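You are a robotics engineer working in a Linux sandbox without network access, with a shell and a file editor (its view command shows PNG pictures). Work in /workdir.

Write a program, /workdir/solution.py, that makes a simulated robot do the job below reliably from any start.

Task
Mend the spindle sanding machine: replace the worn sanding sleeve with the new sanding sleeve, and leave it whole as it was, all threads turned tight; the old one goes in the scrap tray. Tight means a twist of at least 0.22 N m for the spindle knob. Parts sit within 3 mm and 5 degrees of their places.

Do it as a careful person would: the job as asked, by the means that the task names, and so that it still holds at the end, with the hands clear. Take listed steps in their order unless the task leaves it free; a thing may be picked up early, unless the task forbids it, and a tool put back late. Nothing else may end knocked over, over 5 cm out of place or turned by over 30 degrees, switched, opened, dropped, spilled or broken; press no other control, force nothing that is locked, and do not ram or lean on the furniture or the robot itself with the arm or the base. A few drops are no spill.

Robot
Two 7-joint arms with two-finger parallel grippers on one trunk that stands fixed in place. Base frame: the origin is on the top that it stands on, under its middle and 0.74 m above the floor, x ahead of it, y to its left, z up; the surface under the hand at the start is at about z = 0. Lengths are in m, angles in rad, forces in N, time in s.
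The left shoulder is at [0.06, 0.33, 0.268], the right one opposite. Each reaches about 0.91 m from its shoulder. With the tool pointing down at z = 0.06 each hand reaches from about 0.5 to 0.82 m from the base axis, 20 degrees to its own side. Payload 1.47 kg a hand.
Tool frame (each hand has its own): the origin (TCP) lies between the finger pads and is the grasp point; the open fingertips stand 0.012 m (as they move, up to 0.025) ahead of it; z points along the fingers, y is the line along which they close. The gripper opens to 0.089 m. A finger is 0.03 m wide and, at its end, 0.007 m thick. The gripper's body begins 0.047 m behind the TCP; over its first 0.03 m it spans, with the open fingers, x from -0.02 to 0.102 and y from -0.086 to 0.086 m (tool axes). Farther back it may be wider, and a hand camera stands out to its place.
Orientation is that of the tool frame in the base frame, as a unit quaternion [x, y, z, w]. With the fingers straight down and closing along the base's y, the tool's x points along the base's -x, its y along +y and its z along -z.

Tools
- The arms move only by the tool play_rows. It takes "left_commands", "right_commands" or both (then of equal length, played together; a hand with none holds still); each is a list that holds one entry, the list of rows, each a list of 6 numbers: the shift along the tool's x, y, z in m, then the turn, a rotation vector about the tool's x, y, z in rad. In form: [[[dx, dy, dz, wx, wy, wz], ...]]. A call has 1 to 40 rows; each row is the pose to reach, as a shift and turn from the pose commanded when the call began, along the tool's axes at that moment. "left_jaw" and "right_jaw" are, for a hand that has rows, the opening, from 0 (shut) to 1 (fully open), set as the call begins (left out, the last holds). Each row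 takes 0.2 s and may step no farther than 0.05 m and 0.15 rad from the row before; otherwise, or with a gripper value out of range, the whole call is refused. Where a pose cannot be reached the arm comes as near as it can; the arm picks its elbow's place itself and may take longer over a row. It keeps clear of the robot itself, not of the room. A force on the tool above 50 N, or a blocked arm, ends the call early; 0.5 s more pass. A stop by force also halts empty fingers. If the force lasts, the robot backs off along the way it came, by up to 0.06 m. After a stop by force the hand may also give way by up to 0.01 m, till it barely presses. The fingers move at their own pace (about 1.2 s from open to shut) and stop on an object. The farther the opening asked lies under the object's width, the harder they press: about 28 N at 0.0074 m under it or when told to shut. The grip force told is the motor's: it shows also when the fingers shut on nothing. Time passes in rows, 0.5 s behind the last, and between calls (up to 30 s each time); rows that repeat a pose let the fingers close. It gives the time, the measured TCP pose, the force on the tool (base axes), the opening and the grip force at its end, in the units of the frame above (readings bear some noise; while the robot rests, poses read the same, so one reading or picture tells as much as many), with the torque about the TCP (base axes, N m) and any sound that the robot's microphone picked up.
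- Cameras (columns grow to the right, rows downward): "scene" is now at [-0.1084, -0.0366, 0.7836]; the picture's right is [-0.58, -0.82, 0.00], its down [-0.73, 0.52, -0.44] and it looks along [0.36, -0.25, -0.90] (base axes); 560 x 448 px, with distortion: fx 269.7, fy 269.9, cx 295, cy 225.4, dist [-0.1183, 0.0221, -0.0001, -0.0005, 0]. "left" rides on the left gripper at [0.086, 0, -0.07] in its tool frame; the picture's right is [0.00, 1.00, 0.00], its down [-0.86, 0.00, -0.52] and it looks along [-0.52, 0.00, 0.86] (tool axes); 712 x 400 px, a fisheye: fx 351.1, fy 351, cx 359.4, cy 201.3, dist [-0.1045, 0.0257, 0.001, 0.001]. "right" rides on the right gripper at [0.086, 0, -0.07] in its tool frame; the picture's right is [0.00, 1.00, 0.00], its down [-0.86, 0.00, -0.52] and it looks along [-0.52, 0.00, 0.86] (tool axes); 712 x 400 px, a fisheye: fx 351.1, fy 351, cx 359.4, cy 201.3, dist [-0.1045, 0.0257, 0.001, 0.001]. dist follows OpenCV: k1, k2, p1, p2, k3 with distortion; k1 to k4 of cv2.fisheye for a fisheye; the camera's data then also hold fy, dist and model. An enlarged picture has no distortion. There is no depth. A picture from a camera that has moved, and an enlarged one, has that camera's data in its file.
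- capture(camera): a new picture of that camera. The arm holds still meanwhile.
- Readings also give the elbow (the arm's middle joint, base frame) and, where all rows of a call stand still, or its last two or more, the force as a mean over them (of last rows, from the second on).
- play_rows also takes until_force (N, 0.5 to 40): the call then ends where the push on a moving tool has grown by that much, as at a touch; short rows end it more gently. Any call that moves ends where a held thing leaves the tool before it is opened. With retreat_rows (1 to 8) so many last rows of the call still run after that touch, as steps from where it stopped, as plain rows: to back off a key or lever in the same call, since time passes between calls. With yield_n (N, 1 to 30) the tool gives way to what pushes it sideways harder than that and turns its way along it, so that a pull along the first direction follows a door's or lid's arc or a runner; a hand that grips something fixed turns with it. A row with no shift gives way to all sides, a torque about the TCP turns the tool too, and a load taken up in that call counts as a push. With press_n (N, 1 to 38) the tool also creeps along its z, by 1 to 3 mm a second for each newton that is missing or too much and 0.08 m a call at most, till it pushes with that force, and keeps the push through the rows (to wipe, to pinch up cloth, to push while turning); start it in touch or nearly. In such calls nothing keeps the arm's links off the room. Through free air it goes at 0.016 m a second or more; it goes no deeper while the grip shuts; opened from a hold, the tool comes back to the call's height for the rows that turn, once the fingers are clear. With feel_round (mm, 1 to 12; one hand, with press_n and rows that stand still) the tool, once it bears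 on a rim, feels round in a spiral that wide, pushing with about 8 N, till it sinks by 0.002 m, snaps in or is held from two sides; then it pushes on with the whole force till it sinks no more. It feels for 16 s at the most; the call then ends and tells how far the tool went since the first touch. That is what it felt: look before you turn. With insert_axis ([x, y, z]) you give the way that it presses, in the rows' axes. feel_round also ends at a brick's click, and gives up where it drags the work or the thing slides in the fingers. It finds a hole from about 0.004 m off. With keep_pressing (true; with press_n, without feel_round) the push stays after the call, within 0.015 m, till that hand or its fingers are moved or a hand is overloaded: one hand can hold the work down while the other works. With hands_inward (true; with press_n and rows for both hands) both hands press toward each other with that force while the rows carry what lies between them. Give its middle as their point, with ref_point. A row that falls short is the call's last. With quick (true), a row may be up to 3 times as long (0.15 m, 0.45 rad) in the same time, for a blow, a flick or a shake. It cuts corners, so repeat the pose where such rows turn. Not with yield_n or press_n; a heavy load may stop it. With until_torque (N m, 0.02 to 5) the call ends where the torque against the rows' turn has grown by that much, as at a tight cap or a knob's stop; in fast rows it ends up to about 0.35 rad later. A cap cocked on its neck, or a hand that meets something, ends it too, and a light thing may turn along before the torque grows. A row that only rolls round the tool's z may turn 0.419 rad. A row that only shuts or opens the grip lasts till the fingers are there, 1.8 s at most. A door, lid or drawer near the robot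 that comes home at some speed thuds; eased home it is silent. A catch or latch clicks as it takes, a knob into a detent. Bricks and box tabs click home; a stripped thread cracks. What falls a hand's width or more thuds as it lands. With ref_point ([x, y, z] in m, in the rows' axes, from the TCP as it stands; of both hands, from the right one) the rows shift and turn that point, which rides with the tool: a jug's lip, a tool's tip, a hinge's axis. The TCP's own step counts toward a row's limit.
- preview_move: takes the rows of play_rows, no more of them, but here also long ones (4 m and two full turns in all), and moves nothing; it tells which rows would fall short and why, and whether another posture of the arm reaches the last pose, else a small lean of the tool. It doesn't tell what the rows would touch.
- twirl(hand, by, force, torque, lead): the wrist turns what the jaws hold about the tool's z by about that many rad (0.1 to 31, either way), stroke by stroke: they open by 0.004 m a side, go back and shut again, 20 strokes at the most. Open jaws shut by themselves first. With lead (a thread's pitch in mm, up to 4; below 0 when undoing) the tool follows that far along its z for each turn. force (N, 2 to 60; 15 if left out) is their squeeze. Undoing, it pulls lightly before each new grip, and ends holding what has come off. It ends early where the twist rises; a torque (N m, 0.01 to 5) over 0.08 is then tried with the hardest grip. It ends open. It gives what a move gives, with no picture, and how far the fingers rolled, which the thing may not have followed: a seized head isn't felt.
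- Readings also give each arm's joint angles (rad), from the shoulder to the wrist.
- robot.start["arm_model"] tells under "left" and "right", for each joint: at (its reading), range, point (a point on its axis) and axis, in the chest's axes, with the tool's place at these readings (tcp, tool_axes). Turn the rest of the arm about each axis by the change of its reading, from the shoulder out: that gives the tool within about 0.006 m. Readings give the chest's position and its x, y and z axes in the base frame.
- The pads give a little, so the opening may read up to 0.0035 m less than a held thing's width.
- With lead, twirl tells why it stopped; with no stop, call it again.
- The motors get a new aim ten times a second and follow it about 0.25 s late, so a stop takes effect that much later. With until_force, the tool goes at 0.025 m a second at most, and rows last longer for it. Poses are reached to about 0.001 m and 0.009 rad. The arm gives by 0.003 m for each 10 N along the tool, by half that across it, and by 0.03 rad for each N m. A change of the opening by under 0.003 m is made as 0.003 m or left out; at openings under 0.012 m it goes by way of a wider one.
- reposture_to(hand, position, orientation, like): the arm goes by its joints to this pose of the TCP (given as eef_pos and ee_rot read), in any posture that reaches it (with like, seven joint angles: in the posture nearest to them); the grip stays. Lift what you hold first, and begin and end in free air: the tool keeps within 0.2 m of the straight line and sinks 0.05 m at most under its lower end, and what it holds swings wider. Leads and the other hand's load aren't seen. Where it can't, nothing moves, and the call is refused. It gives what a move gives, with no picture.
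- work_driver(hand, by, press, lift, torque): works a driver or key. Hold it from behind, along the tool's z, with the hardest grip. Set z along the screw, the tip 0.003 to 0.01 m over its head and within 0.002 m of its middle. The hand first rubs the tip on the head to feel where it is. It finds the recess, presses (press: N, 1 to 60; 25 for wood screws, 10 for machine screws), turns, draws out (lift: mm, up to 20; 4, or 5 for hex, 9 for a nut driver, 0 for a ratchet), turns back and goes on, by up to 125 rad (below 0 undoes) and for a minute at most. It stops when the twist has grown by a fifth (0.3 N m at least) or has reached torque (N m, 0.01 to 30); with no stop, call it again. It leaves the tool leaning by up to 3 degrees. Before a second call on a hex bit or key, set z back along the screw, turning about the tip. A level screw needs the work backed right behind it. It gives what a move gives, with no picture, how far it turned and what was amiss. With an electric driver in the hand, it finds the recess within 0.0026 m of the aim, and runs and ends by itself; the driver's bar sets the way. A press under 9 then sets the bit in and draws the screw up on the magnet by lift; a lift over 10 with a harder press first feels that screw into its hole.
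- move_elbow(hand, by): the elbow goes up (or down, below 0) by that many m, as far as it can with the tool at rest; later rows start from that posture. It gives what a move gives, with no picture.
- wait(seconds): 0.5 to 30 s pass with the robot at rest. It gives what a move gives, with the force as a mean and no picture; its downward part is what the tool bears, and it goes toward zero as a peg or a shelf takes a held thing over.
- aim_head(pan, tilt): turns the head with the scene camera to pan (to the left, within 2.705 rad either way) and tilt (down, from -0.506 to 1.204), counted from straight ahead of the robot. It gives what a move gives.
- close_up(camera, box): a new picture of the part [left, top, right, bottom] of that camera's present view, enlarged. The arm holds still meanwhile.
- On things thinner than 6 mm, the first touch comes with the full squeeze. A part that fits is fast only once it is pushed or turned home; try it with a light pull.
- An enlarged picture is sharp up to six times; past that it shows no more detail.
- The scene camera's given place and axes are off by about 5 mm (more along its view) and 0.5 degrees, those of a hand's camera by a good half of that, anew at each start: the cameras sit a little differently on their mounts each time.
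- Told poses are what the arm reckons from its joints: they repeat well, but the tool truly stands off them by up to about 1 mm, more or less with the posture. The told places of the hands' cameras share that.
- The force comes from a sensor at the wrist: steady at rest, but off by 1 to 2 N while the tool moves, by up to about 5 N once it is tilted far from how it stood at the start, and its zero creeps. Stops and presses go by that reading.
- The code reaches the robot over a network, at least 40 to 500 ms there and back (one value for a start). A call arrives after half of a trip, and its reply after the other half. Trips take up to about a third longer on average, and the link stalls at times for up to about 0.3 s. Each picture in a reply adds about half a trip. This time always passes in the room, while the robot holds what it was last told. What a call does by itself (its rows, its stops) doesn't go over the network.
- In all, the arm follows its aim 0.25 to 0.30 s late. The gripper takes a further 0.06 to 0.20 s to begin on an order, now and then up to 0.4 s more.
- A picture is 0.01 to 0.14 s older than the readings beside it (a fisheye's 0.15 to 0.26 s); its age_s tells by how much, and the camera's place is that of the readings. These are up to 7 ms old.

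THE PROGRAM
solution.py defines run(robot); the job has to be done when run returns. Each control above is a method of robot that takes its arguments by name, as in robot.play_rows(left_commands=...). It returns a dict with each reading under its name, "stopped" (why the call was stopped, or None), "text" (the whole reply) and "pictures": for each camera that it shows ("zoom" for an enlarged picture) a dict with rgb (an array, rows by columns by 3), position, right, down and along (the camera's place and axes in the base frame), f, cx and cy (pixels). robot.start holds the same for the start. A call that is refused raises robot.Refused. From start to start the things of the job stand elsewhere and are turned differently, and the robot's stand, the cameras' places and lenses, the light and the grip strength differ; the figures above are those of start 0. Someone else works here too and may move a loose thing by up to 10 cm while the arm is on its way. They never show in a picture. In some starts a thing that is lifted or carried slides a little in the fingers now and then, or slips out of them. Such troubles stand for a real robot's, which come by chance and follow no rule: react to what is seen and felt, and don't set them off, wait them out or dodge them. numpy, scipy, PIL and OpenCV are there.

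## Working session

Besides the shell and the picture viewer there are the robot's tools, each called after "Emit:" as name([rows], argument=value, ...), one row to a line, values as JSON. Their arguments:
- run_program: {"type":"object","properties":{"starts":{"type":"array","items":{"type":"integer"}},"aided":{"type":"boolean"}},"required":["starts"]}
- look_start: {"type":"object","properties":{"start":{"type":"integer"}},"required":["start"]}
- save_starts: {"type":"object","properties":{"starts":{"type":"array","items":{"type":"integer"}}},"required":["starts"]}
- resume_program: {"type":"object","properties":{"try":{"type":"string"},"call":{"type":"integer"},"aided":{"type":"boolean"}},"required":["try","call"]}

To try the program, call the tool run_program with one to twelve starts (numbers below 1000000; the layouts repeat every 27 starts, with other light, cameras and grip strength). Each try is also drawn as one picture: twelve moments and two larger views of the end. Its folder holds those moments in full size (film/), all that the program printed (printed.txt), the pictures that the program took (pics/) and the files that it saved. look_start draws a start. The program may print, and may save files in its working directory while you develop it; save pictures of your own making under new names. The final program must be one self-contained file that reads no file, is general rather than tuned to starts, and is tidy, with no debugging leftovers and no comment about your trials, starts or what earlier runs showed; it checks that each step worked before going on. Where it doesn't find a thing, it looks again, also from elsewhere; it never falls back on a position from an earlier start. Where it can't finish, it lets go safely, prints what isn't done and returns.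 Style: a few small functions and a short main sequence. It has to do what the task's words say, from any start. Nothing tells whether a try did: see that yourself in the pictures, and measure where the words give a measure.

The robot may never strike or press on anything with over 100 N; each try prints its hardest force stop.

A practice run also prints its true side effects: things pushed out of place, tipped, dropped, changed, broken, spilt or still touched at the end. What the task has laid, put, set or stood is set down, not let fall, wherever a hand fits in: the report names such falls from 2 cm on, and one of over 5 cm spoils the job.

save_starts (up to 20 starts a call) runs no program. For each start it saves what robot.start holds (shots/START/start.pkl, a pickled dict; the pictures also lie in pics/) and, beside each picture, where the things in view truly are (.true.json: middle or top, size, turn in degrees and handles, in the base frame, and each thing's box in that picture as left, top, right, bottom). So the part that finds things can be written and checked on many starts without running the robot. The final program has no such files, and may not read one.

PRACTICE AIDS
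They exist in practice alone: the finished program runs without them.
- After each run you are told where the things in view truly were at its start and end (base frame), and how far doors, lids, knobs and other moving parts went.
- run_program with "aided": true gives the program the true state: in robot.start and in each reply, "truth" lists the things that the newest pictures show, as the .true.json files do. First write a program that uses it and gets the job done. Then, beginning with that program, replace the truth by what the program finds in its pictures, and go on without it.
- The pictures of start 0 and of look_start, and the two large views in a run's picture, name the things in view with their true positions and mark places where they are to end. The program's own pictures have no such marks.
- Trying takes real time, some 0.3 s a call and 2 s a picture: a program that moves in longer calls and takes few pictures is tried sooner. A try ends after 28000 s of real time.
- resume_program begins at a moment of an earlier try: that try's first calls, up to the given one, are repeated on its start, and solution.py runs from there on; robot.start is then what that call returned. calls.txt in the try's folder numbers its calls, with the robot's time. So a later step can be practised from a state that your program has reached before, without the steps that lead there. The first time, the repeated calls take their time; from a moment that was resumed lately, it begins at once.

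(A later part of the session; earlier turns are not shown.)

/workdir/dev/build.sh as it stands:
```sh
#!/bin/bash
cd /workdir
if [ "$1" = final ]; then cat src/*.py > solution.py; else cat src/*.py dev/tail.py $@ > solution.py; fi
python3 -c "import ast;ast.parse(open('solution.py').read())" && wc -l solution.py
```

```bash
cd /workdir; cat src/d_arm.py src/e_find.py
```

```text
# ---------------------------------------------------------------- the arm

CELL = 0.005
BENCH = grid([0.3, -0.2, 0.0], 0.65, CELL)
VOXELS = BENCH.reshape(int(np.sqrt(len(BENCH))), -1, 3) + np.reshape([0, 0.06, 0.11, 0.16, 0.21], (-1, 1, 1, 1)) * UP


def between(start, goal, share):
    swing = (goal.turn * start.turn.inv()).as_rotvec()
    return Pose(start.at + share * (goal.at - start.at), Rot.from_rotvec(share * swing) * start.turn)


def straight(start, goal, step=0.04):
    """The poses of a straight move, with a rest at its end."""
    count = max(np.linalg.norm(goal.at - start.at) / step, (goal.turn * start.turn.inv()).magnitude() / 0.13)
    return [between(start, goal, share) for share in np.linspace(0, 1, int(min(count, 38)) + 2)[1:]] + [goal]


def rows_of(start, path):
    back = start.turn.inv()
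    return [np.r_[back.apply(pose.at - start.at), (back * pose.turn).as_rotvec()].tolist() for pose in path]


def squeeze(part):
    """The opening asked for to hold a part; a sleeve stays round enough only in a light grip."""
    return 0.038 if part is NEW or part is WORN else 0.0


class Arm:
    """The right arm: its readings, moves and camera, what it holds, and what it has seen of the bench."""

    def __init__(self, robot):
        self.robot, self.state = robot, dict(robot.start)
        self.aim, self.mount, self.held = self.pose(), np.zeros(5), None
        self.known, self.approaches = {}, []
        self.solid, self.skyline = np.ones(VOXELS.shape[:-1], bool), None

    def call(self, name, **options):
        try:
            reply = getattr(self.robot, name)(**options)
        except self.robot.Refused as refusal:
            raise Trouble(f"{name} was refused: {refusal}")
        self.state.update(reply)
        return reply

    def pose(self, hand="right"):
        return Pose(np.array(self.state[hand + "_eef_pos"]), Rot.from_quat(self.state[hand + "_ee_rot"]))

    @property
    def width(self):
        return self.state["right_gripper_width"]

    def play(self, rows, **options):
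        """Plays rows and tells whether they were cut short; raises if what was held is gone."""
        stopped = self.call("play_rows", right_commands=[rows], **options)["stopped"] or ""
        at, turn = self.aim
        self.aim = Pose(at + turn.apply(rows[-1][:3]), turn * Rot.from_rotvec(rows[-1][3:]))
        miss = np.linalg.norm(self.pose().at - self.aim.at)
        if stopped or "press_n" in options or miss > 0.005:
            self.aim = self.pose()
        elif miss < 0.0015:
            self.aim = between(self.aim, self.pose(), 0.2)
        part = self.held
        if part and ("left the tool" in stopped or self.width < max(part.width - 0.008, squeeze(part) + 0.001)):
            self.release()
            raise Trouble(f"the {part.name} slipped out of the fingers")
        return bool(stopped)

    def move(self, at, turn=None, step=0.04, **options):
        """A straight move; tells whether it was cut short."""
        path = straight(self.aim, Pose(at, self.aim.turn if turn is None else turn), step)
        return self.play(rows_of(self.aim, path), **options)

    def go(self, at, turn=None, **options):
        """A straight move that has to arrive."""
        if self.move(at, turn, **options) or np.linalg.norm(self.pose().at - at) > 0.01:
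            raise Trouble("the hand did not get through to its place")

    def creep(self, at, turn=None, force=8, **options):
        """A slow move that has to arrive without touching anything."""
        self.go(at, turn, step=0.005, until_force=force, **options)

    def rise(self):
        """Straight up to the height at which the hand clears the things on the bench."""
        (at, turn), clear = self.aim, CARRY_Z if self.held else TRAVEL_Z
        if at[2] < clear - 0.005 or turn.apply(UP)[2] > -0.99:
            self.go(above(at, clear), down(heading(turn)))
        return clear

    def travel(self, at, yaw=None):
        """Up, and round the shoulder to above a place, with the camera toward yaw or else outward."""
        goal = np.array([bearing(at), gap(at, SHOULDER), max(self.rise(), at[2]), 0 if yaw is None else wrap(yaw - bearing(at))])
        for _ in range(4):
            here, turn = self.aim
            start = np.array([bearing(here), gap(here, SHOULDER), here[2], wrap(heading(turn) - bearing(here))])
            change = goal - start
            count = int(max(np.linalg.norm(change[:3] * [max(start[1], goal[1]), 1, 1]) / 0.04,
                            abs(change[0] + change[3]) / 0.13)) + 1
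            path = [Pose(np.r_[SHOULDER + radius * np.array([np.cos(angle), np.sin(angle)]), z], down(angle + roll))
                    for angle, radius, z, roll in np.linspace(start, goal, count + 1)[1:23]]
            if self.play(rows_of(self.aim, path + path[-1:])):
                raise Trouble("the hand was stopped on its way")
            if count <= len(path):
                return

    def roll(self, angle, step=0.4, **options):
        """Turns the hand about its own axis, anticlockwise from above; tells whether that was cut short."""
        count = int(abs(angle) / step) + 1
        return self.play([[0, 0, 0, 0, 0, -angle * (row + 1) / count] for row in range(count)], **options)

    def reaches(self, at, turn):
        """Whether the tool can come down to a place below it with that turn."""
        over = above(at, self.aim.at[2])
        path = [Pose(over, down(bearing(at))), Pose(over, down(heading(turn))), Pose(over, turn), Pose(at, turn)]
        return "fall short" not in self.call("preview_move", right_commands=[rows_of(self.aim, path)])["text"]

    def grip(self, part):
        self.play([[0] * 6], right_jaw=squeeze(part) / 0.089)
        if not max(part.width - 0.005, squeeze(part) + 0.001) < self.width < part.width + 0.006:
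            raise Trouble(f"the fingers missed the {part.name}")

    def release(self, opening=0.075):
        if self.held:
            self.known[self.held.name], self.held = self.aim.at, None
        self.play([[0] * 6], right_jaw=opening / 0.089)

    def look(self):
        """A new view; the space through which it shows the green bench is noted as free."""
        view = View(self.call("capture", camera="right")["pictures"]["right"], self.pose(), self.mount)
        self.solid &= ~view.has("green", VOXELS)
        self.skyline = np.float32(np.maximum(0.02 * self.solid[0], 0.07 * np.cumprod(self.solid[1:], 0).sum(0)))
        return view

    def look_at(self, at):
        """An enlarged view of a place."""
        wide = self.look()
        (height, width, _), pixels = wide.picture["rgb"].shape, wide.project(at + 0.09 * CIRCLE)
        box = np.r_[np.clip(pixels.min(0), 0, [width - 60, height - 60]), np.clip(pixels.max(0), 60, [width, height])]
        return View(self.call("close_up", camera="right", box=box.astype(int).tolist())["pictures"]["zoom"], wide.tool, self.mount)


# ---------------------------------------------------------------- finding things and room

LOOKOUTS = [np.r_[SHOULDER + radius * np.array([np.cos(angle), np.sin(angle)]), 0.38]
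            for angle, radius in ((0.25, 0.28), (1.0, 0.4), (-0.7, 0.28), (0.3, 0.45), (1.3, 0.3), (1.0, 0.58))]
ROUND = np.arange(24) * np.pi / 12
# Points of the fingertips, and of the gripper's body and the wrist, in the tool's frame.
FINGERS = grid([0, 0, 0.02], 0.05, 0.01) * [0.34, 0.9, 1]
BODY = np.vstack([grid([0.05, 0, -0.047], 0.1, 0.02) * [0.8, 1, 1], grid([0, 0, 0], 0.08, 0.02)[:, ::-1] * [1, 1, 1.4] - 0.2 * UP])
AROUND = np.vstack([CIRCLE[::3] * radius for radius in (0.01, 0.03, 0.045, 0.06)])


def on_bench(chart, points):
    """What a chart of the bench says under the points."""
    return sample(chart, (points - BENCH[0])[..., 1::-1] / CELL, cv2.BORDER_REPLICATE)


def blocked(arm, points):
    """The share of the points that lie in space not seen free; those in a thing of the job weigh more."""
    things = np.any([(gap(points, at) < 0.035) & (points[:, 2] < (STUD_Z + 0.01 if name == DISC.name else 0.08))
                     for name, at in arm.known.items()], 0)
    return np.mean((on_bench(arm.skyline, points) > np.maximum(points[:, 2], 0.005)) + 4 * things)


def crowding(arm, at, turn):
    """How little room the hand has at a pose."""
    return 5 * blocked(arm, at + turn.apply(FINGERS)) + blocked(arm, at + turn.apply(BODY))


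def hover(arm, at, yaws, dislike):
    """Turns the hand above a place to the roomiest yaw with which it can come down there and has not yet tried to."""
    def cost(yaw):
        tries = sum(gap(at, place) < 0.02 and abs(wrap(yaw - tried)) < 0.2 for place, tried in arm.approaches)
        return crowding(arm, at, down(yaw)) + dislike(yaw) + 0.5 * tries + 0.01 * abs(wrap(yaw - bearing(at)))

    for yaw in sorted(yaws, key=cost):
        if arm.reaches(at, down(yaw)):
            arm.approaches.append((at, yaw))
            arm.travel(at, yaw)
            return yaw
    raise Trouble("the hand cannot get at that place")


def free_place(arm, lean):
    """Goes above a bare spot of the bench near by, with room for the leaning hand; gives it with the tool's turn."""
    def cost(place):
        return (crowding(arm, place.at + 0.03 * UP, place.turn) + 3 * blocked(arm, place.at + 1.5 * AROUND)
                + 0.1 * gap(place.at, arm.aim.at))

    spots = [spot for spot in grid(BENCH.mean(0), 0.39, 0.03) if abs(gap(spot, SHOULDER) - 0.38) < 0.14]
    places = [Pose(spot, down(bearing(spot) + roll, lean)) for spot in spots for roll in (-2.0, -1.6, -1.2, 1.2, 1.6, 2.0)]
    for _ in range(6):
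        spot, turn = min(places, key=cost)
        arm.travel(spot, heading(turn))
        if np.mean(arm.look().has("green", spot + AROUND)) > 0.9 and arm.reaches(spot + FINGERTIP * UP, turn):
            return spot, turn
        places = [place for place in places if gap(place.at, spot) > 0.05]
    raise Trouble("no bare spot is left on the bench")


def resting_places(arm, part, spots, raised=()):
    """Where over the spots a thing may rest: on the bench, on the machine's table, or raised on something flat."""
    spots = spots[np.abs(gap(spots, SHOULDER) - 0.41) < 0.31]
    if part is DISC:
        return spots
    if part is NEW or part is TRAY:
        room = on_bench(cv2.blur(np.float32(~arm.solid[0]), (31, 31)), spots) > 0.2
    else:
        room = on_bench(cv2.dilate(arm.skyline, np.ones((5, 5))), spots) < 0.15
    taken = on_bench(arm.skyline, spots)
    table = (gap(spots, arm.known[DISC.name]) < 0.16) & (taken > 0.05) & bool(part.grip)
    return np.vstack([spots[room], spots[table] + TABLE_Z * UP] + [spots[room & (taken > 0)] + z * UP for z in raised])


def recognise(arm, part, near):
    """The score and pose of a thing near a place in view."""
    view, raised = (arm.look_at(near), (TRAY_Z, 0.012, 0.02)) if part.grip else (arm.look(), ())
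    return examine(view, part, resting_places(arm, part, grid(above(near, 0.0), 0.03, 0.002), raised))


def likely_places(arm, part):
    """Where a thing was last, then what looks most like it from there and from one lookout after another."""
    moved = part.name in arm.known
    if moved:
        yield arm.known[part.name]
    tried = [at for name, at in arm.known.items() if name not in (part.name, TRAY.name)]
    for lookout in [None] * moved + LOOKOUTS:
        if lookout is not None:
            arm.travel(lookout)
        rows = search(arm.look(), part, resting_places(arm, part, BENCH))
        if moved:
            rows[:, 0] += 0.1 * (on_bench(arm.skyline, rows[:, 1:]) < 0.01) - 0.3 * gap(rows[:, 1:], arm.known[part.name])
        for _ in range(3):
            rows = rows[np.all([rows[:, 0] > SEEN] + [gap(rows[:, 1:], at) > 0.025 for at in tried], 0)]
            if len(rows):
                tried.append(rows[np.argmax(rows[:, 0]), 1:])
                yield tried[-1]


def find(arm, part):
    """The pose of a thing, seen from above it."""
    for near in likely_places(arm, part):
        near = above(near, min(near[2], TABLE_Z))
        yaws = bearing(near) + (np.array([0.0, -0.8, 0.8, -1.6, 1.6, -2.4, 2.4]) if part.grip else np.zeros(1))
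        arm.travel(near, min(yaws, key=lambda yaw: round(blocked(arm, near + down(yaw).apply(BODY)), 1)))
        score, pose = recognise(arm, part, near)
        if score > (SURE if part.grip else SEEN):
            arm.known[part.name] = pose.at
            return pose
    raise Trouble(f"the {part.name} is nowhere to be seen")


def expect(part, score, pose):
    if score < SEEN:
        raise Trouble(f"the {part.name} is not where it should be")
    return pose


def calibrate(arm):
    """Finds the camera's mounting error from views of the spindle with the hand turned three ways."""
    foot = find(arm, DISC).at
    arm.travel(foot)
    views = [arm.look()]
    for roll in (-np.pi / 2, 0.0, np.pi / 2):
        arm.move(above(foot, 0.205), down(bearing(foot) + roll))
        views.append(arm.look())
    turn = expect(KNOB, *measure(views[0], KNOB, above(foot, KNOB.seat))).turn

    def scene(numbers):
        arm.mount[:] = numbers[:5]
        return [(view, part, Pose(above(foot[:2] + numbers[5:7], part.seat), spin(numbers[7]) * turn))
                for view in views for part in (DISC, KNOB)]

    found = [snap(view, part, Pose(measure(view, part, pose.at)[1].at, turn), 0.002)
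             for view, part, pose in scene(np.zeros(8))]
    fitted = scene(adjust(scene, [0.003, 0.003, 0.005, 0.005, 0.005, 0.01, 0.01, 0.1], found))
    if np.median([scores(view, part, pose.at[None], pose.turn, 0.0006) for view, part, pose in fitted]) < SEEN:
        arm.mount[:] = 0.0
        raise Trouble("the views of the spindle do not agree")


def inspect(arm, part):
    """Looks at the spindle from close by; gives the score and pose of a part on it."""
    foot = find(arm, DISC).at
    arm.go(above(foot, 0.22))
    view = arm.look()
    return on_spindle(view, part, expect(DISC, *measure(view, DISC, foot)).at)
```

```bash
cd /workdir; cat src/f_handle.py src/g_knob.py src/h_main.py
```

```text
# ---------------------------------------------------------------- handling parts

def opening(part):
    return part.width + 0.022


def facing(part, pose):
    """A yaw of the tool at which the pads lie flat on a part, and the angle after which that repeats."""
    axis = pose.turn.apply(UP)
    if np.hypot(*axis[:2]) > 0.1:
        return np.arctan2(axis[1], axis[0]), np.pi
    return heading(pose.turn), LOBE if part is KNOB else ROUND[1]


def grasp(part, pose, yaw):
    """The tool's pose that grips a part from above, however it lies."""
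    tilt = tilt_of(pose)
    height = np.interp(tilt, *zip(*part.rests))
    offset = [0.01 * np.sin(tilt), 0, max(part.grip if tilt < 0.1 else 0.004, FINGERTIP - height)]
    return Pose(pose.at + spin(yaw).apply(offset), down(yaw))


def close_on(arm, part, tool):
    """Comes down on a part and grips it."""
    arm.go(above(tool.at, arm.aim.at[2]), tool.turn, right_jaw=opening(part) / 0.089)
    arm.creep(*tool)
    arm.grip(part)


def pick_up(arm, part):
    """Finds a loose part and grips it; gives the pose in which it lay."""
    pose = find(arm, part)
    best, period = facing(part, pose)
    yaws = [yaw for yaw in best + ROUND if abs(wrap(yaw - best, period)) < 0.53]
    yaw = hover(arm, above(pose.at, grasp(part, pose, best).at[2]), yaws,
                lambda yaw: 0.5 * abs(wrap(yaw - best, period)) + 0.05 * (period > 2 and np.cos(yaw - best) < 0))
    arm.creep(grasp(part, pose, yaw).at + 0.065 * UP, right_jaw=opening(part) / 0.089)
    pose = expect(part, *recognise(arm, part, pose.at))
    arm.known[part.name], (best, period) = pose.at, facing(part, pose)
    if abs(wrap(yaw - best, period)) > 0.6:
        raise Trouble(f"the {part.name} lies otherwise than it seemed")
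    close_on(arm, part, grasp(part, pose, yaw))
    arm.held = part
    return pose


def set_down(arm, at, turn):
    """Lowers the held part on to a level place till it touches, lets go and draws back."""
    part = arm.held
    arm.go(above(at, arm.aim.at[2]), turn)
    arm.creep(at + (half(part) + part.grip + 0.025) * UP)
    if not arm.move(at + 0.012 * UP, step=0.002, until_force=4):
        raise Trouble(f"the {part.name} touched nothing")
    arm.release(opening(part))
    arm.go(arm.aim.at - turn.apply(0.07 * UP), step=0.02)


def stand_up(arm, part, pose):
    """Sets the held part down nearer to upright than it lay, or at least so that the hand can do that next."""
    wrong_way = part is KNOB and pose.turn.apply(UP) @ spin(heading(arm.aim.turn)).apply([1, 0, 0]) < -0.1
    set_down(arm, *free_place(arm, 0.0 if wrong_way else min(tilt_of(pose), 1.25)))


def draw_off(arm, part):
    """Lifts the gripped part off the spindle."""
    arm.held = part
    arm.creep(above(arm.aim.at, STUD_Z + 0.008 + half(part) + part.grip), force=20)


def fetch(arm, part):
    """Gets a part into the hand from wherever it is; upright, unless it is scrap."""
    foot = arm.known[DISC.name]
    score, pose = inspect(arm, part) if gap(arm.known.get(part.name, foot), foot) < 0.06 else (0.0, None)
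    if score > SURE:
        if part is KNOB:
            unscrew(arm, pose)
        else:
            close_on(arm, part, Pose(pose.at + part.grip * UP, down(bearing(pose.at))))
        return draw_off(arm, part)
    for _ in range(5):
        pose = pick_up(arm, part)
        if part is WORN or tilt_of(pose) < 0.1:
            return
        stand_up(arm, part, pose)
    raise Trouble(f"the {part.name} does not stay upright")


def park(arm, part):
    """Sets the held part down on the bench and makes sure that it stands there."""
    set_down(arm, *free_place(arm, 0.0))
    if tilt_of(find(arm, part)) > 0.1:
        raise Trouble(f"the {part.name} does not stand")


def scrapped(arm):
    return gap(find(arm, WORN).at, find(arm, TRAY).at) < 0.06


def scrap(arm, part):
    """Sets the held sleeve down in the tray and makes sure that it is in."""
    at = find(arm, TRAY).at
    hover(arm, above(at, 0.05), ROUND, lambda yaw: 0.0)
    arm.creep(above(at, 0.16))
    set_down(arm, above(expect(TRAY, *measure(arm.look(), TRAY, at)).at, TRAY_Z), arm.aim.turn)
    if not scrapped(arm):
        raise Trouble(f"the {part.name} is not in the tray")


def line_up(arm, part):
    """Holds the part over the spindle; gives a function for the tool's pose that puts its middle on the axis at a height."""
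    foot = find(arm, DISC).at
    arm.go(above(foot, STUD_Z + 0.025 + half(part) + part.grip))
    view = arm.look()
    foot, pose = expect(DISC, *measure(view, DISC, foot)).at, expect(part, *in_hand(view, part, arm.width))
    tip = np.cross(pose.turn.apply(UP), UP)
    level = Rot.from_rotvec(tip * (np.linalg.norm(tip) > 0.03))
    return lambda z: Pose(above(foot, z) + level.apply(view.tool.at - pose.at), level * view.tool.turn)


def fit(arm, part):
    """Slides the held part down the spindle, lets go and makes sure that it sits; gives its pose."""
    top, push = (DRUM_Z, 10) if part is NEW else (STUD_Z, 4)
    home, tool_for = part.seat + THREAD * (part is KNOB), line_up(arm, part)
    highest = tool_for(home + 0.004).at[2]
    arm.creep(*tool_for(top + half(part) + 0.005))
    arm.move(*tool_for(home - 0.006), step=0.002, until_force=push)
    if arm.pose().at[2] > highest:
        arm.play([[0] * 6], press_n=8, feel_round=4)
        arm.move(above(arm.aim.at, highest - 0.01), step=0.002, until_force=push)
    if arm.pose().at[2] > highest:
        draw_off(arm, part)
        raise Trouble(f"the {part.name} did not go home")
    arm.release(opening(part))
    pose = expect(part, *inspect(arm, part))
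    if pose.at[2] > home + 0.004:
        raise Trouble(f"the {part.name} sits too high")
    return pose


# ---------------------------------------------------------------- the knob

def flats(pose, roll):
    """The yaw, about roll from facing outward, at which the pads lie on two of the knob's lobes each."""
    near = bearing(pose.at) + roll
    return near + wrap(heading(pose.turn) - near, LOBE)


def regrip(arm, at, roll):
    """Takes a new hold of the knob, with the hand turned about roll from facing outward."""
    arm.release(0.05)
    tool = arm.pose()
    yaw = flats(tool, roll)
    arm.roll(yaw - bearing(at) - wrap(heading(tool.turn) - bearing(at)))
    arm.go(at, down(yaw))
    arm.grip(KNOB)


def threaded(arm):
    """Whether the gripped knob resists a light pull."""
    start = arm.pose().at[2]
    arm.play([[0, 0, -0.0035, 0, 0, 0]] * 2)
    risen = arm.pose().at[2] - start
    arm.play([[0, 0, 0.0035, 0, 0, 0]])
    return risen < 0.0022


def unscrew(arm, pose):
    """Undoes the knob by half turns till it is free."""
    at, turn = grasp(KNOB, pose, flats(pose, -np.pi / 2))
    close_on(arm, KNOB, Pose(at, turn))
    for _ in range(20):
        arm.roll(np.pi)
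        at = at + PITCH / 2 * UP
        if at[2] > KNOB.seat + KNOB.grip + 0.006 and not threaded(arm):
            return
        regrip(arm, at, -np.pi / 2)
    raise Trouble("the knob does not come off")


def twist(arm):
    """The twist on the gripped knob, as a mean, since single readings chatter."""
    return np.mean([arm.call("wait", seconds=0.5)["right_torque"][2] for _ in range(8)])


def tighten(arm, at):
    """Turns the knob on by small steps, bearing down so that the machine stays put; tells whether it became tight."""
    regrip(arm, at, 0.5)
    arm.move(at - 0.004 * UP, step=0.001)
    closed, twists = arm.width, [0.0, 0.0]
    for _ in range(12):
        arm.roll(-0.065)
        twists.append(twist(arm))
        forced_open = arm.width > closed + 0.0008
        if np.mean(twists[-3:]) > (0.24 if forced_open else TIGHT):
            return True
    return False


def turn_down(arm, pose):
    """Turns the knob down by half turns till it is tight."""
    (at, turn), caught = grasp(KNOB, pose, flats(pose, np.pi / 2)), False
    close_on(arm, KNOB, Pose(at, turn))
    for _ in range(24):
        start = heading(arm.pose().turn)
        if caught:
            stopped = arm.roll(-np.pi, step=0.3, until_torque=0.15)
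        else:
            stopped = arm.roll(-np.pi, step=0.15, until_torque=0.15, press_n=4)
            caught = threaded(arm)
        turned = np.pi / 2 + wrap(start - heading(arm.pose().turn) - np.pi / 2)
        at = above(at, max(at[2] - caught * PITCH * turned / (2 * np.pi), KNOB.seat + KNOB.grip))
        if stopped and tighten(arm, at):
            return
        regrip(arm, at, np.pi / 2)
    raise Trouble("the knob does not become tight")


def screw_on(arm, part):
    """Sets the held knob on the stud, turns it down tight and makes sure that it is down."""
    turn_down(arm, fit(arm, part))
    arm.release(opening(part))
    if abs(expect(part, *inspect(arm, part)).at[2] - part.seat) > 0.002:
        raise Trouble("the knob is tight but not down on the washer")


# ---------------------------------------------------------------- the job

def make_ready(arm):
    """Clears the left arm away, calibrates the camera and finds the new sleeve."""
    left = arm.pose("left")
    arm.call("play_rows", left_commands=[rows_of(left, straight(left, Pose(np.array([0.24, 0.25, 0.64]), down(np.pi))))])
    arm.move(above(arm.pose().at, 0.4), right_jaw=1.0)
    arm.call("reposture_to", hand="right", position=LOOKOUTS[0].tolist(),
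             orientation=down(bearing(LOOKOUTS[0])).as_quat().tolist(), like=[0.25, -0.6, 0, 2.1, 0, 1.6, 0])
    arm.aim = arm.pose()
    calibrate(arm)
    find(arm, NEW)


def shift(arm, part, put):
    fetch(arm, part)
    put(arm, part)


def check_tray(arm):
    if not scrapped(arm):
        shift(arm, WORN, scrap)


def let_go(arm):
    """Sets down what the hand holds, and takes the open hand up."""
    if arm.held:
        set_down(arm, *free_place(arm, 0.0))
    arm.release()
    arm.rise()


def works(arm, step, *details):
    """Tries a step, anew with an empty hand after each mishap; tells whether it worked."""
    for attempt in range(6):
        try:
            if attempt:
                let_go(arm)
            step(arm, *details)
            return True
        except Trouble as trouble:
            print(f"Mishap: {trouble}.")
    return False


def run(robot):
    arm = Arm(robot)
    steps = [("finding the things", make_ready),
             ("taking the knob off", shift, KNOB, park),
             ("taking the washer off", shift, WASHER, park),
             ("putting the worn sleeve in the tray", shift, WORN, scrap),
             ("fitting the new sleeve", shift, NEW, fit),
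             ("fitting the washer", shift, WASHER, fit),
             ("tightening the knob", shift, KNOB, screw_on),
             ("checking the tray", check_tray)]
    while steps and works(arm, *steps[0][1:]):
        steps.pop(0)
    if steps:
        works(arm, let_go)
        print(f"Not done: {', '.join(step[0] for step in steps)}.")
    else:
        print("The new sleeve is fitted, the knob is tight and the worn sleeve is in the tray.")
```

```bash
cd /workdir; mkdir -p old/src_0705 && cp src/* old/src_0705/; dev/build.sh final
```

```text
918 solution.py
```

Emit:
run_program(starts=[100,101,102,103,104,105,106,107,108,109,110,111], aided=false)

```text
start 100: the program ran to its end; ended at 725 s after 379 calls; force stops 0; side effects: none; picture: runs/053_start100/film.png
truly, at the start (base frame, m): new sanding sleeve middle [0.1, 0.005, 0.038], turned 167.0 degrees; drum washer middle [0.29, -0.245, 0.149], turned -90.0 degrees; spindle knob middle [0.29, -0.245, 0.166], turned -90.0 degrees; worn sanding sleeve middle [0.29, -0.245, 0.106], turned -90.0 degrees; sleeve tray top [0.275, -0.575, 0.004], turned -88.0 degrees; spindle sanding machine middle [0.291, -0.245, 0.085], turned -90.0 degrees; sander leaflet middle [0.567, -0.281, 0.133], turned -83.0 degrees; mallet core block middle [0.398, 0.232, 0.01], turned -96.0 degrees; scrap tray middle [0.275, -0.575, 0.015], turned -88.0 degrees; smooth mallet cheek middle [0.26, 0.227, 0.01], turned -93.0 degrees
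truly, at the end (base frame, m): new sanding sleeve middle [0.29, -0.245, 0.106], turned -161.0 degrees; drum washer middle [0.29, -0.244, 0.148], turned -22.0 degrees; spindle knob middle [0.29, -0.245, 0.166], turned 65.0 degrees; worn sanding sleeve middle [0.278, -0.574, 0.042], turned -108.0 degrees; sleeve tray top [0.275, -0.575, 0.004], turned -88.0 degrees; scrap tray middle [0.275, -0.575, 0.015], turned -88.0 degrees; spindle sanding machine middle [0.291, -0.245, 0.085], turned -90.0 degrees
The new sleeve is fitted, the knob is tight and the worn sleeve is in the tray.

start 101: the program ran to its end; ended at 623 s after 385 calls; force stops 0; side effects: none; picture: runs/053_start101/film.png
truly, at the start (base frame, m): new sanding sleeve middle [0.4, -0.053, 0.038], turned -38.0 degrees; drum washer middle [0.24, -0.195, 0.149], turned -90.0 degrees; spindle knob middle [0.24, -0.195, 0.166], turned -90.0 degrees; worn sanding sleeve middle [0.24, -0.195, 0.106], turned -90.0 degrees; sleeve tray top [0.225, -0.525, 0.004], turned -88.0 degrees; sander leaflet middle [0.561, -0.2, 0.133], turned -87.0 degrees; spindle sanding machine middle [0.241, -0.195, 0.085], turned -90.0 degrees
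truly, at the end (base frame, m): new sanding sleeve middle [0.24, -0.196, 0.106], turned 147.0 degrees; drum washer middle [0.241, -0.195, 0.148], turned -128.0 degrees; spindle knob middle [0.24, -0.196, 0.166], turned -84.0 degrees; worn sanding sleeve middle [0.227, -0.525, 0.042], turned -127.0 degrees; sleeve tray top [0.225, -0.525, 0.004], turned -88.0 degrees; scrap tray middle [0.225, -0.525, 0.015], turned -88.0 degrees; spindle sanding machine middle [0.242, -0.196, 0.085], turned -90.0 degrees
The new sleeve is fitted, the knob is tight and the worn sleeve is in the tray.

start 102: the program ran to its end; ended at 639 s after 396 calls; force stops 0; side effects: none; picture: runs/053_start102/film.png
truly, at the start (base frame, m): new sanding sleeve middle [0.224, 0.025, 0.038], turned 105.0 degrees; drum washer middle [0.24, -0.195, 0.149], turned -90.0 degrees; spindle knob middle [0.24, -0.195, 0.166], turned -90.0 degrees; worn sanding sleeve middle [0.24, -0.195, 0.106], turned -90.0 degrees; sleeve tray top [0.225, -0.525, 0.004], turned -88.0 degrees; sander leaflet middle [0.492, -0.162, 0.133], turned -94.0 degrees; spindle sanding machine middle [0.241, -0.195, 0.085], turned -90.0 degrees; mallet core block middle [0.348, 0.282, 0.01], turned -96.0 degrees
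truly, at the end (base frame, m): new sanding sleeve middle [0.24, -0.195, 0.106], turned 63.0 degrees; drum washer middle [0.241, -0.195, 0.148], turned -154.0 degrees; spindle knob middle [0.24, -0.195, 0.166], turned -145.0 degrees; worn sanding sleeve middle [0.226, -0.526, 0.042], turned 128.0 degrees; sleeve tray top [0.225, -0.526, 0.004], turned -88.0 degrees; scrap tray middle [0.225, -0.526, 0.015], turned -88.0 degrees; spindle sanding machine middle [0.242, -0.195, 0.085], turned -90.0 degrees
Mishap: the fingers missed the new sleeve.
The new sleeve is fitted, the knob is tight and the worn sleeve is in the tray.

start 103: the program ran to its end; ended at 664 s after 412 calls; force stops 0; side effects: none; picture: runs/053_start103/film.png
truly, at the start (base frame, m): new sanding sleeve middle [0.263, 0.165, 0.038], turned 16.0 degrees; drum washer middle [0.24, -0.195, 0.149], turned -90.0 degrees; spindle knob middle [0.24, -0.195, 0.166], turned -90.0 degrees; worn sanding sleeve middle [0.24, -0.195, 0.106], turned -90.0 degrees; sleeve tray top [0.225, -0.525, 0.004], turned -88.0 degrees; sander leaflet middle [0.553, -0.218, 0.133], turned -92.0 degrees; spindle sanding machine middle [0.241, -0.195, 0.085], turned -90.0 degrees
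truly, at the end (base frame, m): new sanding sleeve middle [0.241, -0.195, 0.106], turned -17.0 degrees; drum washer middle [0.24, -0.195, 0.148], turned -32.0 degrees; spindle knob middle [0.24, -0.195, 0.166], turned -142.0 degrees; worn sanding sleeve middle [0.224, -0.526, 0.042], turned 96.0 degrees; sleeve tray top [0.225, -0.525, 0.004], turned -88.0 degrees; scrap tray middle [0.225, -0.525, 0.015], turned -88.0 degrees; spindle sanding machine middle [0.242, -0.195, 0.085], turned -90.0 degrees
Mishap: the worn sleeve slipped out of the fingers.
The new sleeve is fitted, the knob is tight and the worn sleeve is in the tray.

start 104: the program ran to its end; ended at 658 s after 359 calls; force stops 0; side effects: none; picture: runs/053_start104/film.png
truly, at the start (base frame, m): new sanding sleeve middle [0.199, 0.022, 0.038], turned 147.0 degrees; drum washer middle [0.24, -0.195, 0.149], turned -90.0 degrees; spindle knob middle [0.24, -0.195, 0.166], turned -90.0 degrees; worn sanding sleeve middle [0.24, -0.195, 0.106], turned -90.0 degrees; sleeve tray top [0.225, -0.525, 0.004], turned -88.0 degrees; sander leaflet middle [0.515, -0.127, 0.133], turned -104.0 degrees; spindle sanding machine middle [0.241, -0.195, 0.085], turned -90.0 degrees
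truly, at the end (base frame, m): new sanding sleeve middle [0.24, -0.195, 0.106], turned 91.0 degrees; drum washer middle [0.24, -0.195, 0.148], turned 172.0 degrees; spindle knob middle [0.24, -0.195, 0.166], turned 36.0 degrees; worn sanding sleeve middle [0.228, -0.525, 0.042], turned -127.0 degrees; sleeve tray top [0.225, -0.525, 0.004], turned -88.0 degrees; scrap tray middle [0.225, -0.525, 0.015], turned -88.0 degrees; spindle sanding machine middle [0.242, -0.195, 0.085], turned -90.0 degrees
The new sleeve is fitted, the knob is tight and the worn sleeve is in the tray.

start 105: the program ran to its end; ended at 632 s after 385 calls; force stops 0; side effects: none; picture: runs/053_start105/film.png
truly, at the start (base frame, m): new sanding sleeve middle [0.228, 0.013, 0.038], turned 126.0 degrees; drum washer middle [0.24, -0.195, 0.149], turned -90.0 degrees; spindle knob middle [0.24, -0.195, 0.166], turned -90.0 degrees; worn sanding sleeve middle [0.24, -0.195, 0.106], turned -90.0 degrees; sleeve tray top [0.225, -0.525, 0.004], turned -88.0 degrees; sander leaflet middle [0.514, -0.221, 0.133], turned -101.0 degrees; spindle sanding machine middle [0.241, -0.195, 0.085], turned -90.0 degrees; scrap tray middle [0.225, -0.525, 0.015], turned -88.0 degrees
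truly, at the end (base frame, m): new sanding sleeve middle [0.24, -0.195, 0.106], turned 82.0 degrees; drum washer middle [0.241, -0.195, 0.148], turned -20.0 degrees; spindle knob middle [0.24, -0.195, 0.166], turned -143.0 degrees; worn sanding sleeve middle [0.225, -0.521, 0.042], turned -41.0 degrees; sleeve tray top [0.225, -0.525, 0.004], turned -88.0 degrees; scrap tray middle [0.225, -0.525, 0.015], turned -88.0 degrees; spindle sanding machine middle [0.242, -0.195, 0.085], turned -90.0 degrees
The new sleeve is fitted, the knob is tight and the worn sleeve is in the tray.

start 106: the program ran to its end; ended at 656 s after 388 calls; force stops 0; side effects: none; picture: runs/053_start106/film.png
truly, at the start (base frame, m): new sanding sleeve middle [0.445, -0.018, 0.038], turned 62.0 degrees; drum washer middle [0.29, -0.195, 0.149], turned -90.0 degrees; spindle knob middle [0.29, -0.195, 0.166], turned -90.0 degrees; worn sanding sleeve middle [0.29, -0.195, 0.106], turned -90.0 degrees; sleeve tray top [0.275, -0.525, 0.004], turned -88.0 degrees; spindle sanding machine middle [0.291, -0.195, 0.085], turned -90.0 degrees; sander leaflet middle [0.606, -0.222, 0.133], turned -92.0 degrees; scrap tray middle [0.275, -0.525, 0.015], turned -88.0 degrees
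truly, at the end (base frame, m): new sanding sleeve middle [0.29, -0.195, 0.106], turned 2.0 degrees; drum washer middle [0.29, -0.194, 0.148], turned -177.0 degrees; spindle knob middle [0.29, -0.195, 0.166], turned -90.0 degrees; worn sanding sleeve middle [0.279, -0.525, 0.042], turned -121.0 degrees; sleeve tray top [0.275, -0.525, 0.004], turned -88.0 degrees; scrap tray middle [0.275, -0.525, 0.015], turned -88.0 degrees; spindle sanding machine middle [0.292, -0.195, 0.085], turned -90.0 degrees
The new sleeve is fitted, the knob is tight and the worn sleeve is in the tray.

start 107: the program ran to its end; ended at 707 s after 396 calls; force stops 0; side effects: none; picture: runs/053_start107/film.png
truly, at the start (base frame, m): new sanding sleeve middle [0.224, 0.139, 0.038], turned 138.0 degrees; drum washer middle [0.24, -0.195, 0.149], turned -90.0 degrees; spindle knob middle [0.24, -0.195, 0.166], turned -90.0 degrees; worn sanding sleeve middle [0.24, -0.195, 0.106], turned -90.0 degrees; sleeve tray top [0.225, -0.525, 0.004], turned -88.0 degrees; sander leaflet middle [0.526, -0.092, 0.133], turned -86.0 degrees; spindle sanding machine middle [0.241, -0.195, 0.085], turned -90.0 degrees
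truly, at the end (base frame, m): new sanding sleeve middle [0.24, -0.195, 0.106], turned -167.0 degrees; drum washer middle [0.241, -0.194, 0.148], turned -158.0 degrees; spindle knob middle [0.24, -0.195, 0.166], turned -144.0 degrees; worn sanding sleeve middle [0.227, -0.525, 0.042], turned -142.0 degrees; sleeve tray top [0.225, -0.525, 0.004], turned -88.0 degrees; scrap tray middle [0.225, -0.525, 0.015], turned -88.0 degrees; spindle sanding machine middle [0.242, -0.195, 0.085], turned -90.0 degrees
Mishap: the fingers missed the new sleeve.
The new sleeve is fitted, the knob is tight and the worn sleeve is in the tray.

start 108: the program ran to its end; ended at 631 s after 397 calls; force stops 0; side effects: none; picture: runs/053_start108/film.png
truly, at the start (base frame, m): new sanding sleeve middle [0.195, 0.052, 0.038], turned -59.0 degrees; drum washer middle [0.24, -0.195, 0.149], turned -90.0 degrees; spindle knob middle [0.24, -0.195, 0.166], turned -90.0 degrees; worn sanding sleeve middle [0.24, -0.195, 0.106], turned -90.0 degrees; sleeve tray top [0.225, -0.525, 0.004], turned -88.0 degrees; sander leaflet middle [0.477, -0.219, 0.133], turned -91.0 degrees; spindle sanding machine middle [0.241, -0.195, 0.085], turned -90.0 degrees
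truly, at the end (base frame, m): new sanding sleeve middle [0.24, -0.195, 0.106], turned -7.0 degrees; drum washer middle [0.24, -0.195, 0.148], turned -4.0 degrees; spindle knob middle [0.24, -0.195, 0.166], turned 37.0 degrees; worn sanding sleeve middle [0.226, -0.528, 0.042], turned 154.0 degrees; sleeve tray top [0.225, -0.525, 0.004], turned -88.0 degrees; scrap tray middle [0.225, -0.525, 0.015], turned -88.0 degrees; spindle sanding machine middle [0.242, -0.195, 0.085], turned -90.0 degrees; sander leaflet middle [0.477, -0.219, 0.133], turned -91.0 degrees
Mishap: the washer slipped out of the fingers.
The new sleeve is fitted, the knob is tight and the worn sleeve is in the tray.

start 109: the program ran to its end; ended at 622 s after 376 calls; force stops 0; side effects: none; picture: runs/053_start109/film.png
truly, at the start (base frame, m): new sanding sleeve middle [0.198, 0.099, 0.038], turned 176.0 degrees; drum washer middle [0.24, -0.195, 0.149], turned -90.0 degrees; spindle knob middle [0.24, -0.195, 0.166], turned -90.0 degrees; worn sanding sleeve middle [0.24, -0.195, 0.106], turned -90.0 degrees; sleeve tray top [0.225, -0.525, 0.004], turned -88.0 degrees; sander leaflet middle [0.498, -0.185, 0.133], turned -89.0 degrees; spindle sanding machine middle [0.241, -0.195, 0.085], turned -90.0 degrees
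truly, at the end (base frame, m): new sanding sleeve middle [0.24, -0.195, 0.106], turned 142.0 degrees; drum washer middle [0.239, -0.195, 0.148], turned -173.0 degrees; spindle knob middle [0.239, -0.195, 0.166], turned -142.0 degrees; worn sanding sleeve middle [0.225, -0.525, 0.042], turned -97.0 degrees; sleeve tray top [0.225, -0.525, 0.004], turned -88.0 degrees; scrap tray middle [0.225, -0.525, 0.015], turned -88.0 degrees; spindle sanding machine middle [0.241, -0.195, 0.085], turned -91.0 degrees
The new sleeve is fitted, the knob is tight and the worn sleeve is in the tray.

start 110: the program ran to its end; ended at 650 s after 384 calls; force stops 0; side effects: none; picture: runs/053_start110/film.png
truly, at the start (base frame, m): new sanding sleeve middle [0.169, -0.014, 0.038], turned 48.0 degrees; drum washer middle [0.29, -0.195, 0.149], turned -90.0 degrees; spindle knob middle [0.29, -0.195, 0.166], turned -90.0 degrees; worn sanding sleeve middle [0.29, -0.195, 0.106], turned -90.0 degrees; sleeve tray top [0.275, -0.525, 0.004], turned -88.0 degrees; sander leaflet middle [0.548, -0.122, 0.133], turned -82.0 degrees; spindle sanding machine middle [0.291, -0.195, 0.085], turned -90.0 degrees; scrap tray middle [0.275, -0.525, 0.015], turned -88.0 degrees; mallet core block middle [0.398, 0.282, 0.01], turned -96.0 degrees
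truly, at the end (base frame, m): new sanding sleeve middle [0.289, -0.195, 0.106], turned 98.0 degrees; drum washer middle [0.29, -0.195, 0.148], turned -157.0 degrees; spindle knob middle [0.29, -0.195, 0.166], turned -150.0 degrees; worn sanding sleeve middle [0.277, -0.525, 0.042], turned -136.0 degrees; sleeve tray top [0.275, -0.525, 0.004], turned -88.0 degrees; scrap tray middle [0.275, -0.525, 0.015], turned -88.0 degrees; spindle sanding machine middle [0.291, -0.195, 0.085], turned -90.0 degrees
The new sleeve is fitted, the knob is tight and the worn sleeve is in the tray.

start 111: the program ran to its end; ended at 857 s after 440 calls; force stops 0; side effects: none; picture: runs/053_start111/film.png
truly, at the start (base frame, m): new sanding sleeve middle [0.043, -0.111, 0.038], turned 78.0 degrees; drum washer middle [0.29, -0.345, 0.149], turned -90.0 degrees; spindle knob middle [0.29, -0.345, 0.166], turned -90.0 degrees; worn sanding sleeve middle [0.29, -0.345, 0.106], turned -90.0 degrees; sleeve tray top [0.275, -0.675, 0.004], turned -88.0 degrees; sander leaflet middle [0.613, -0.47, 0.133], turned -83.0 degrees; spindle sanding machine middle [0.291, -0.345, 0.085], turned -90.0 degrees; scrap tray middle [0.275, -0.675, 0.015], turned -88.0 degrees; smooth mallet cheek middle [0.26, 0.127, 0.01], turned -93.0 degrees; mallet core block middle [0.398, 0.132, 0.01], turned -96.0 degrees
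truly, at the end (base frame, m): new sanding sleeve middle [0.289, -0.346, 0.106], turned 100.0 degrees; drum washer middle [0.289, -0.346, 0.148], turned -156.0 degrees; spindle knob middle [0.29, -0.346, 0.166], turned -152.0 degrees; worn sanding sleeve middle [0.276, -0.675, 0.042], turned 13.0 degrees; sleeve tray top [0.275, -0.675, 0.004], turned -88.0 degrees; scrap tray middle [0.275, -0.675, 0.015], turned -88.0 degrees; spindle sanding machine middle [0.291, -0.346, 0.085], turned -92.0 degrees; sander leaflet middle [0.613, -0.47, 0.133], turned -83.0 degrees
Mishap: the knob does not stand.
Mishap: the fingers missed the knob.
The new sleeve is fitted, the knob is tight and the worn sleeve is in the tray.
```

```bash
cd /workdir; cp solution.py old/solution_053.py; ls runs/053_start111 runs/053_start111/film | head -40; cat runs/053_start111/printed.txt | head
```

```text
runs/053_start111:
calls.txt
film
film.png
pics
printed.txt
solution.py

runs/053_start111/film:
00_0s.png
01_42s.png
02_68s.png
03_103s.png
04_146s.png
05_187s.png
06_277s.png
07_350s.png
08_483s.png
09_664s.png
10_739s.png
11_857s.png
Mishap: the knob does not stand.
Mishap: the fingers missed the knob.
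The new sleeve is fitted, the knob is tight and the worn sleeve is in the tray.
```

View /workdir/runs/053_start111/film.png

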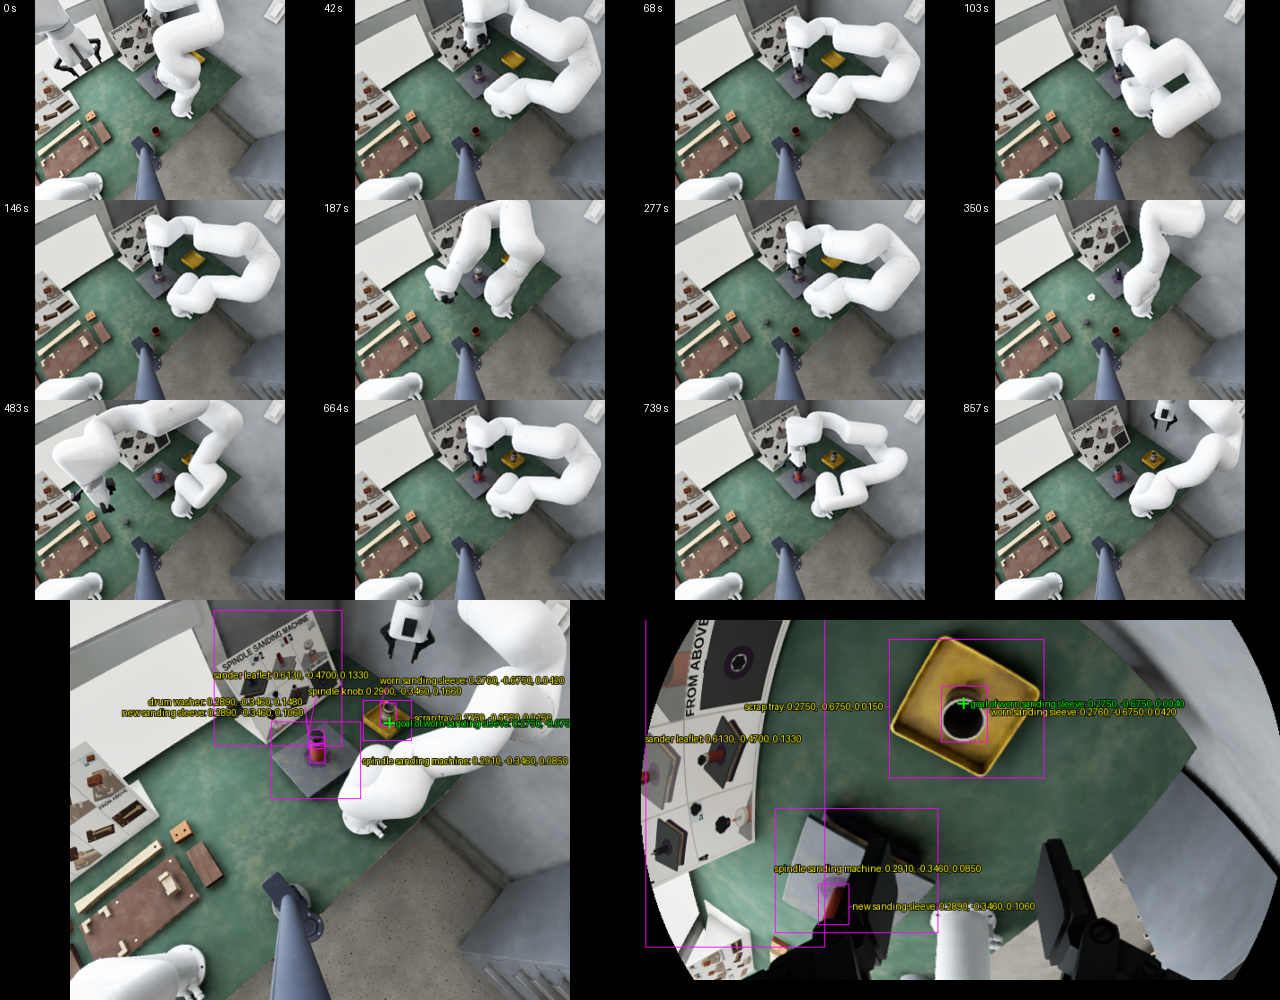

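```bash
cd /workdir; cut -c1-150 runs/053_start111/calls.txt | sed -n 95,175p; ls runs/053_start111/pics | head -80 | tr '\n' ' '
```

```text
95 176.3 s play_rows
96 176.5 s capture
97 177.0 s preview_move
98 178.2 s play_rows
99 187.5 s play_rows
100 191.3 s play_rows
101 193.0 s play_rows
102 194.8 s play_rows
103 197.0 s play_rows
104 200.1 s play_rows
105 200.3 s capture
106 200.8 s close_up
107 204.4 s play_rows
108 205.6 s play_rows
109 205.9 s capture
110 206.3 s close_up
111 209.0 s preview_move
112 210.4 s play_rows
113 219.7 s play_rows
114 219.9 s capture
115 220.4 s close_up
116 224.6 s play_rows
117 228.4 s play_rows
118 230.1 s play_rows
119 232.7 s play_rows
120 237.2 s play_rows
121 237.4 s capture
122 237.9 s preview_move
123 239.2 s play_rows
124 248.4 s play_rows
125 252.3 s play_rows
126 253.8 s play_rows
127 255.6 s play_rows
128 257.6 s play_rows
129 261.3 s play_rows
130 261.6 s capture
131 262.0 s close_up
132 267.4 s play_rows
133 267.7 s capture
134 269.6 s play_rows
135 269.8 s capture
136 271.7 s play_rows
137 275.1 s play_rows
138 277.5 s play_rows
139 279.9 s play_rows
140 281.7 s play_rows
141 284.1 s play_rows
142 284.4 s capture
143 284.9 s preview_move
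144 286.1 s play_rows
145 295.8 s play_rows
146 299.1 s play_rows
147 300.8 s play_rows
148 302.6 s play_rows
149 304.9 s play_rows
150 307.9 s play_rows
151 308.2 s capture
152 308.8 s close_up
153 311.4 s play_rows
154 311.7 s capture
155 313.5 s play_rows
156 313.7 s capture
157 315.2 s play_rows
158 319.4 s play_rows
159 321.0 s play_rows
160 326.5 s play_rows
161 327.8 s play_rows
162 329.6 s play_rows
163 329.9 s capture
164 334.0 s play_rows
165 334.2 s capture
166 334.8 s preview_move
167 339.9 s play_rows
168 345.1 s play_rows
169 345.4 s capture
170 346.8 s play_rows
171 350.2 s play_rows
172 353.7 s play_rows
173 355.4 s play_rows
174 357.2 s play_rows
175 359.1 s play_rows
000_left.json 000_left.png 000_right.json 000_right.png 000_scene.json 000_scene.png 006_right.json 006_right.png 008_right.json 008_right.png 011_right.json 011_right.png 013_right.json 013_right.png 016_right.json 016_right.png 018_right.json 018_right.png 022_right.json 022_right.png 025_right.json 025_right.png 026_zoom.json 026_zoom.png 029_right.json 029_right.png 031_right.json 031_right.png 121_right.json 121_right.png 132_right.json 132_right.png 133_zoom.json 133_zoom.png 136_right.json 136_right.png 137_zoom.json 137_zoom.png 142_right.json 142_right.png 143_zoom.json 143_zoom.png 150_right.json 150_right.png 160_right.json 160_right.png 162_zoom.json 162_zoom.png 164_right.json 164_right.png 166_right.json 166_right.png 174_right.json 174_right.png 184_right.json 184_right.png 185_zoom.json 185_zoom.png 188_right.json 188_right.png 190_right.json 190_right.png 198_right.json 198_right.png 200_right.json 200_right.png 204_right.json 204_right.png 213_right.json 213_right.png 214_zoom.json 214_zoom.png 217_right.json 217_right.png 220_right.json 220_right.png 221_zoom.json 221_zoom.png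 226_right.json 226_right.png 
```

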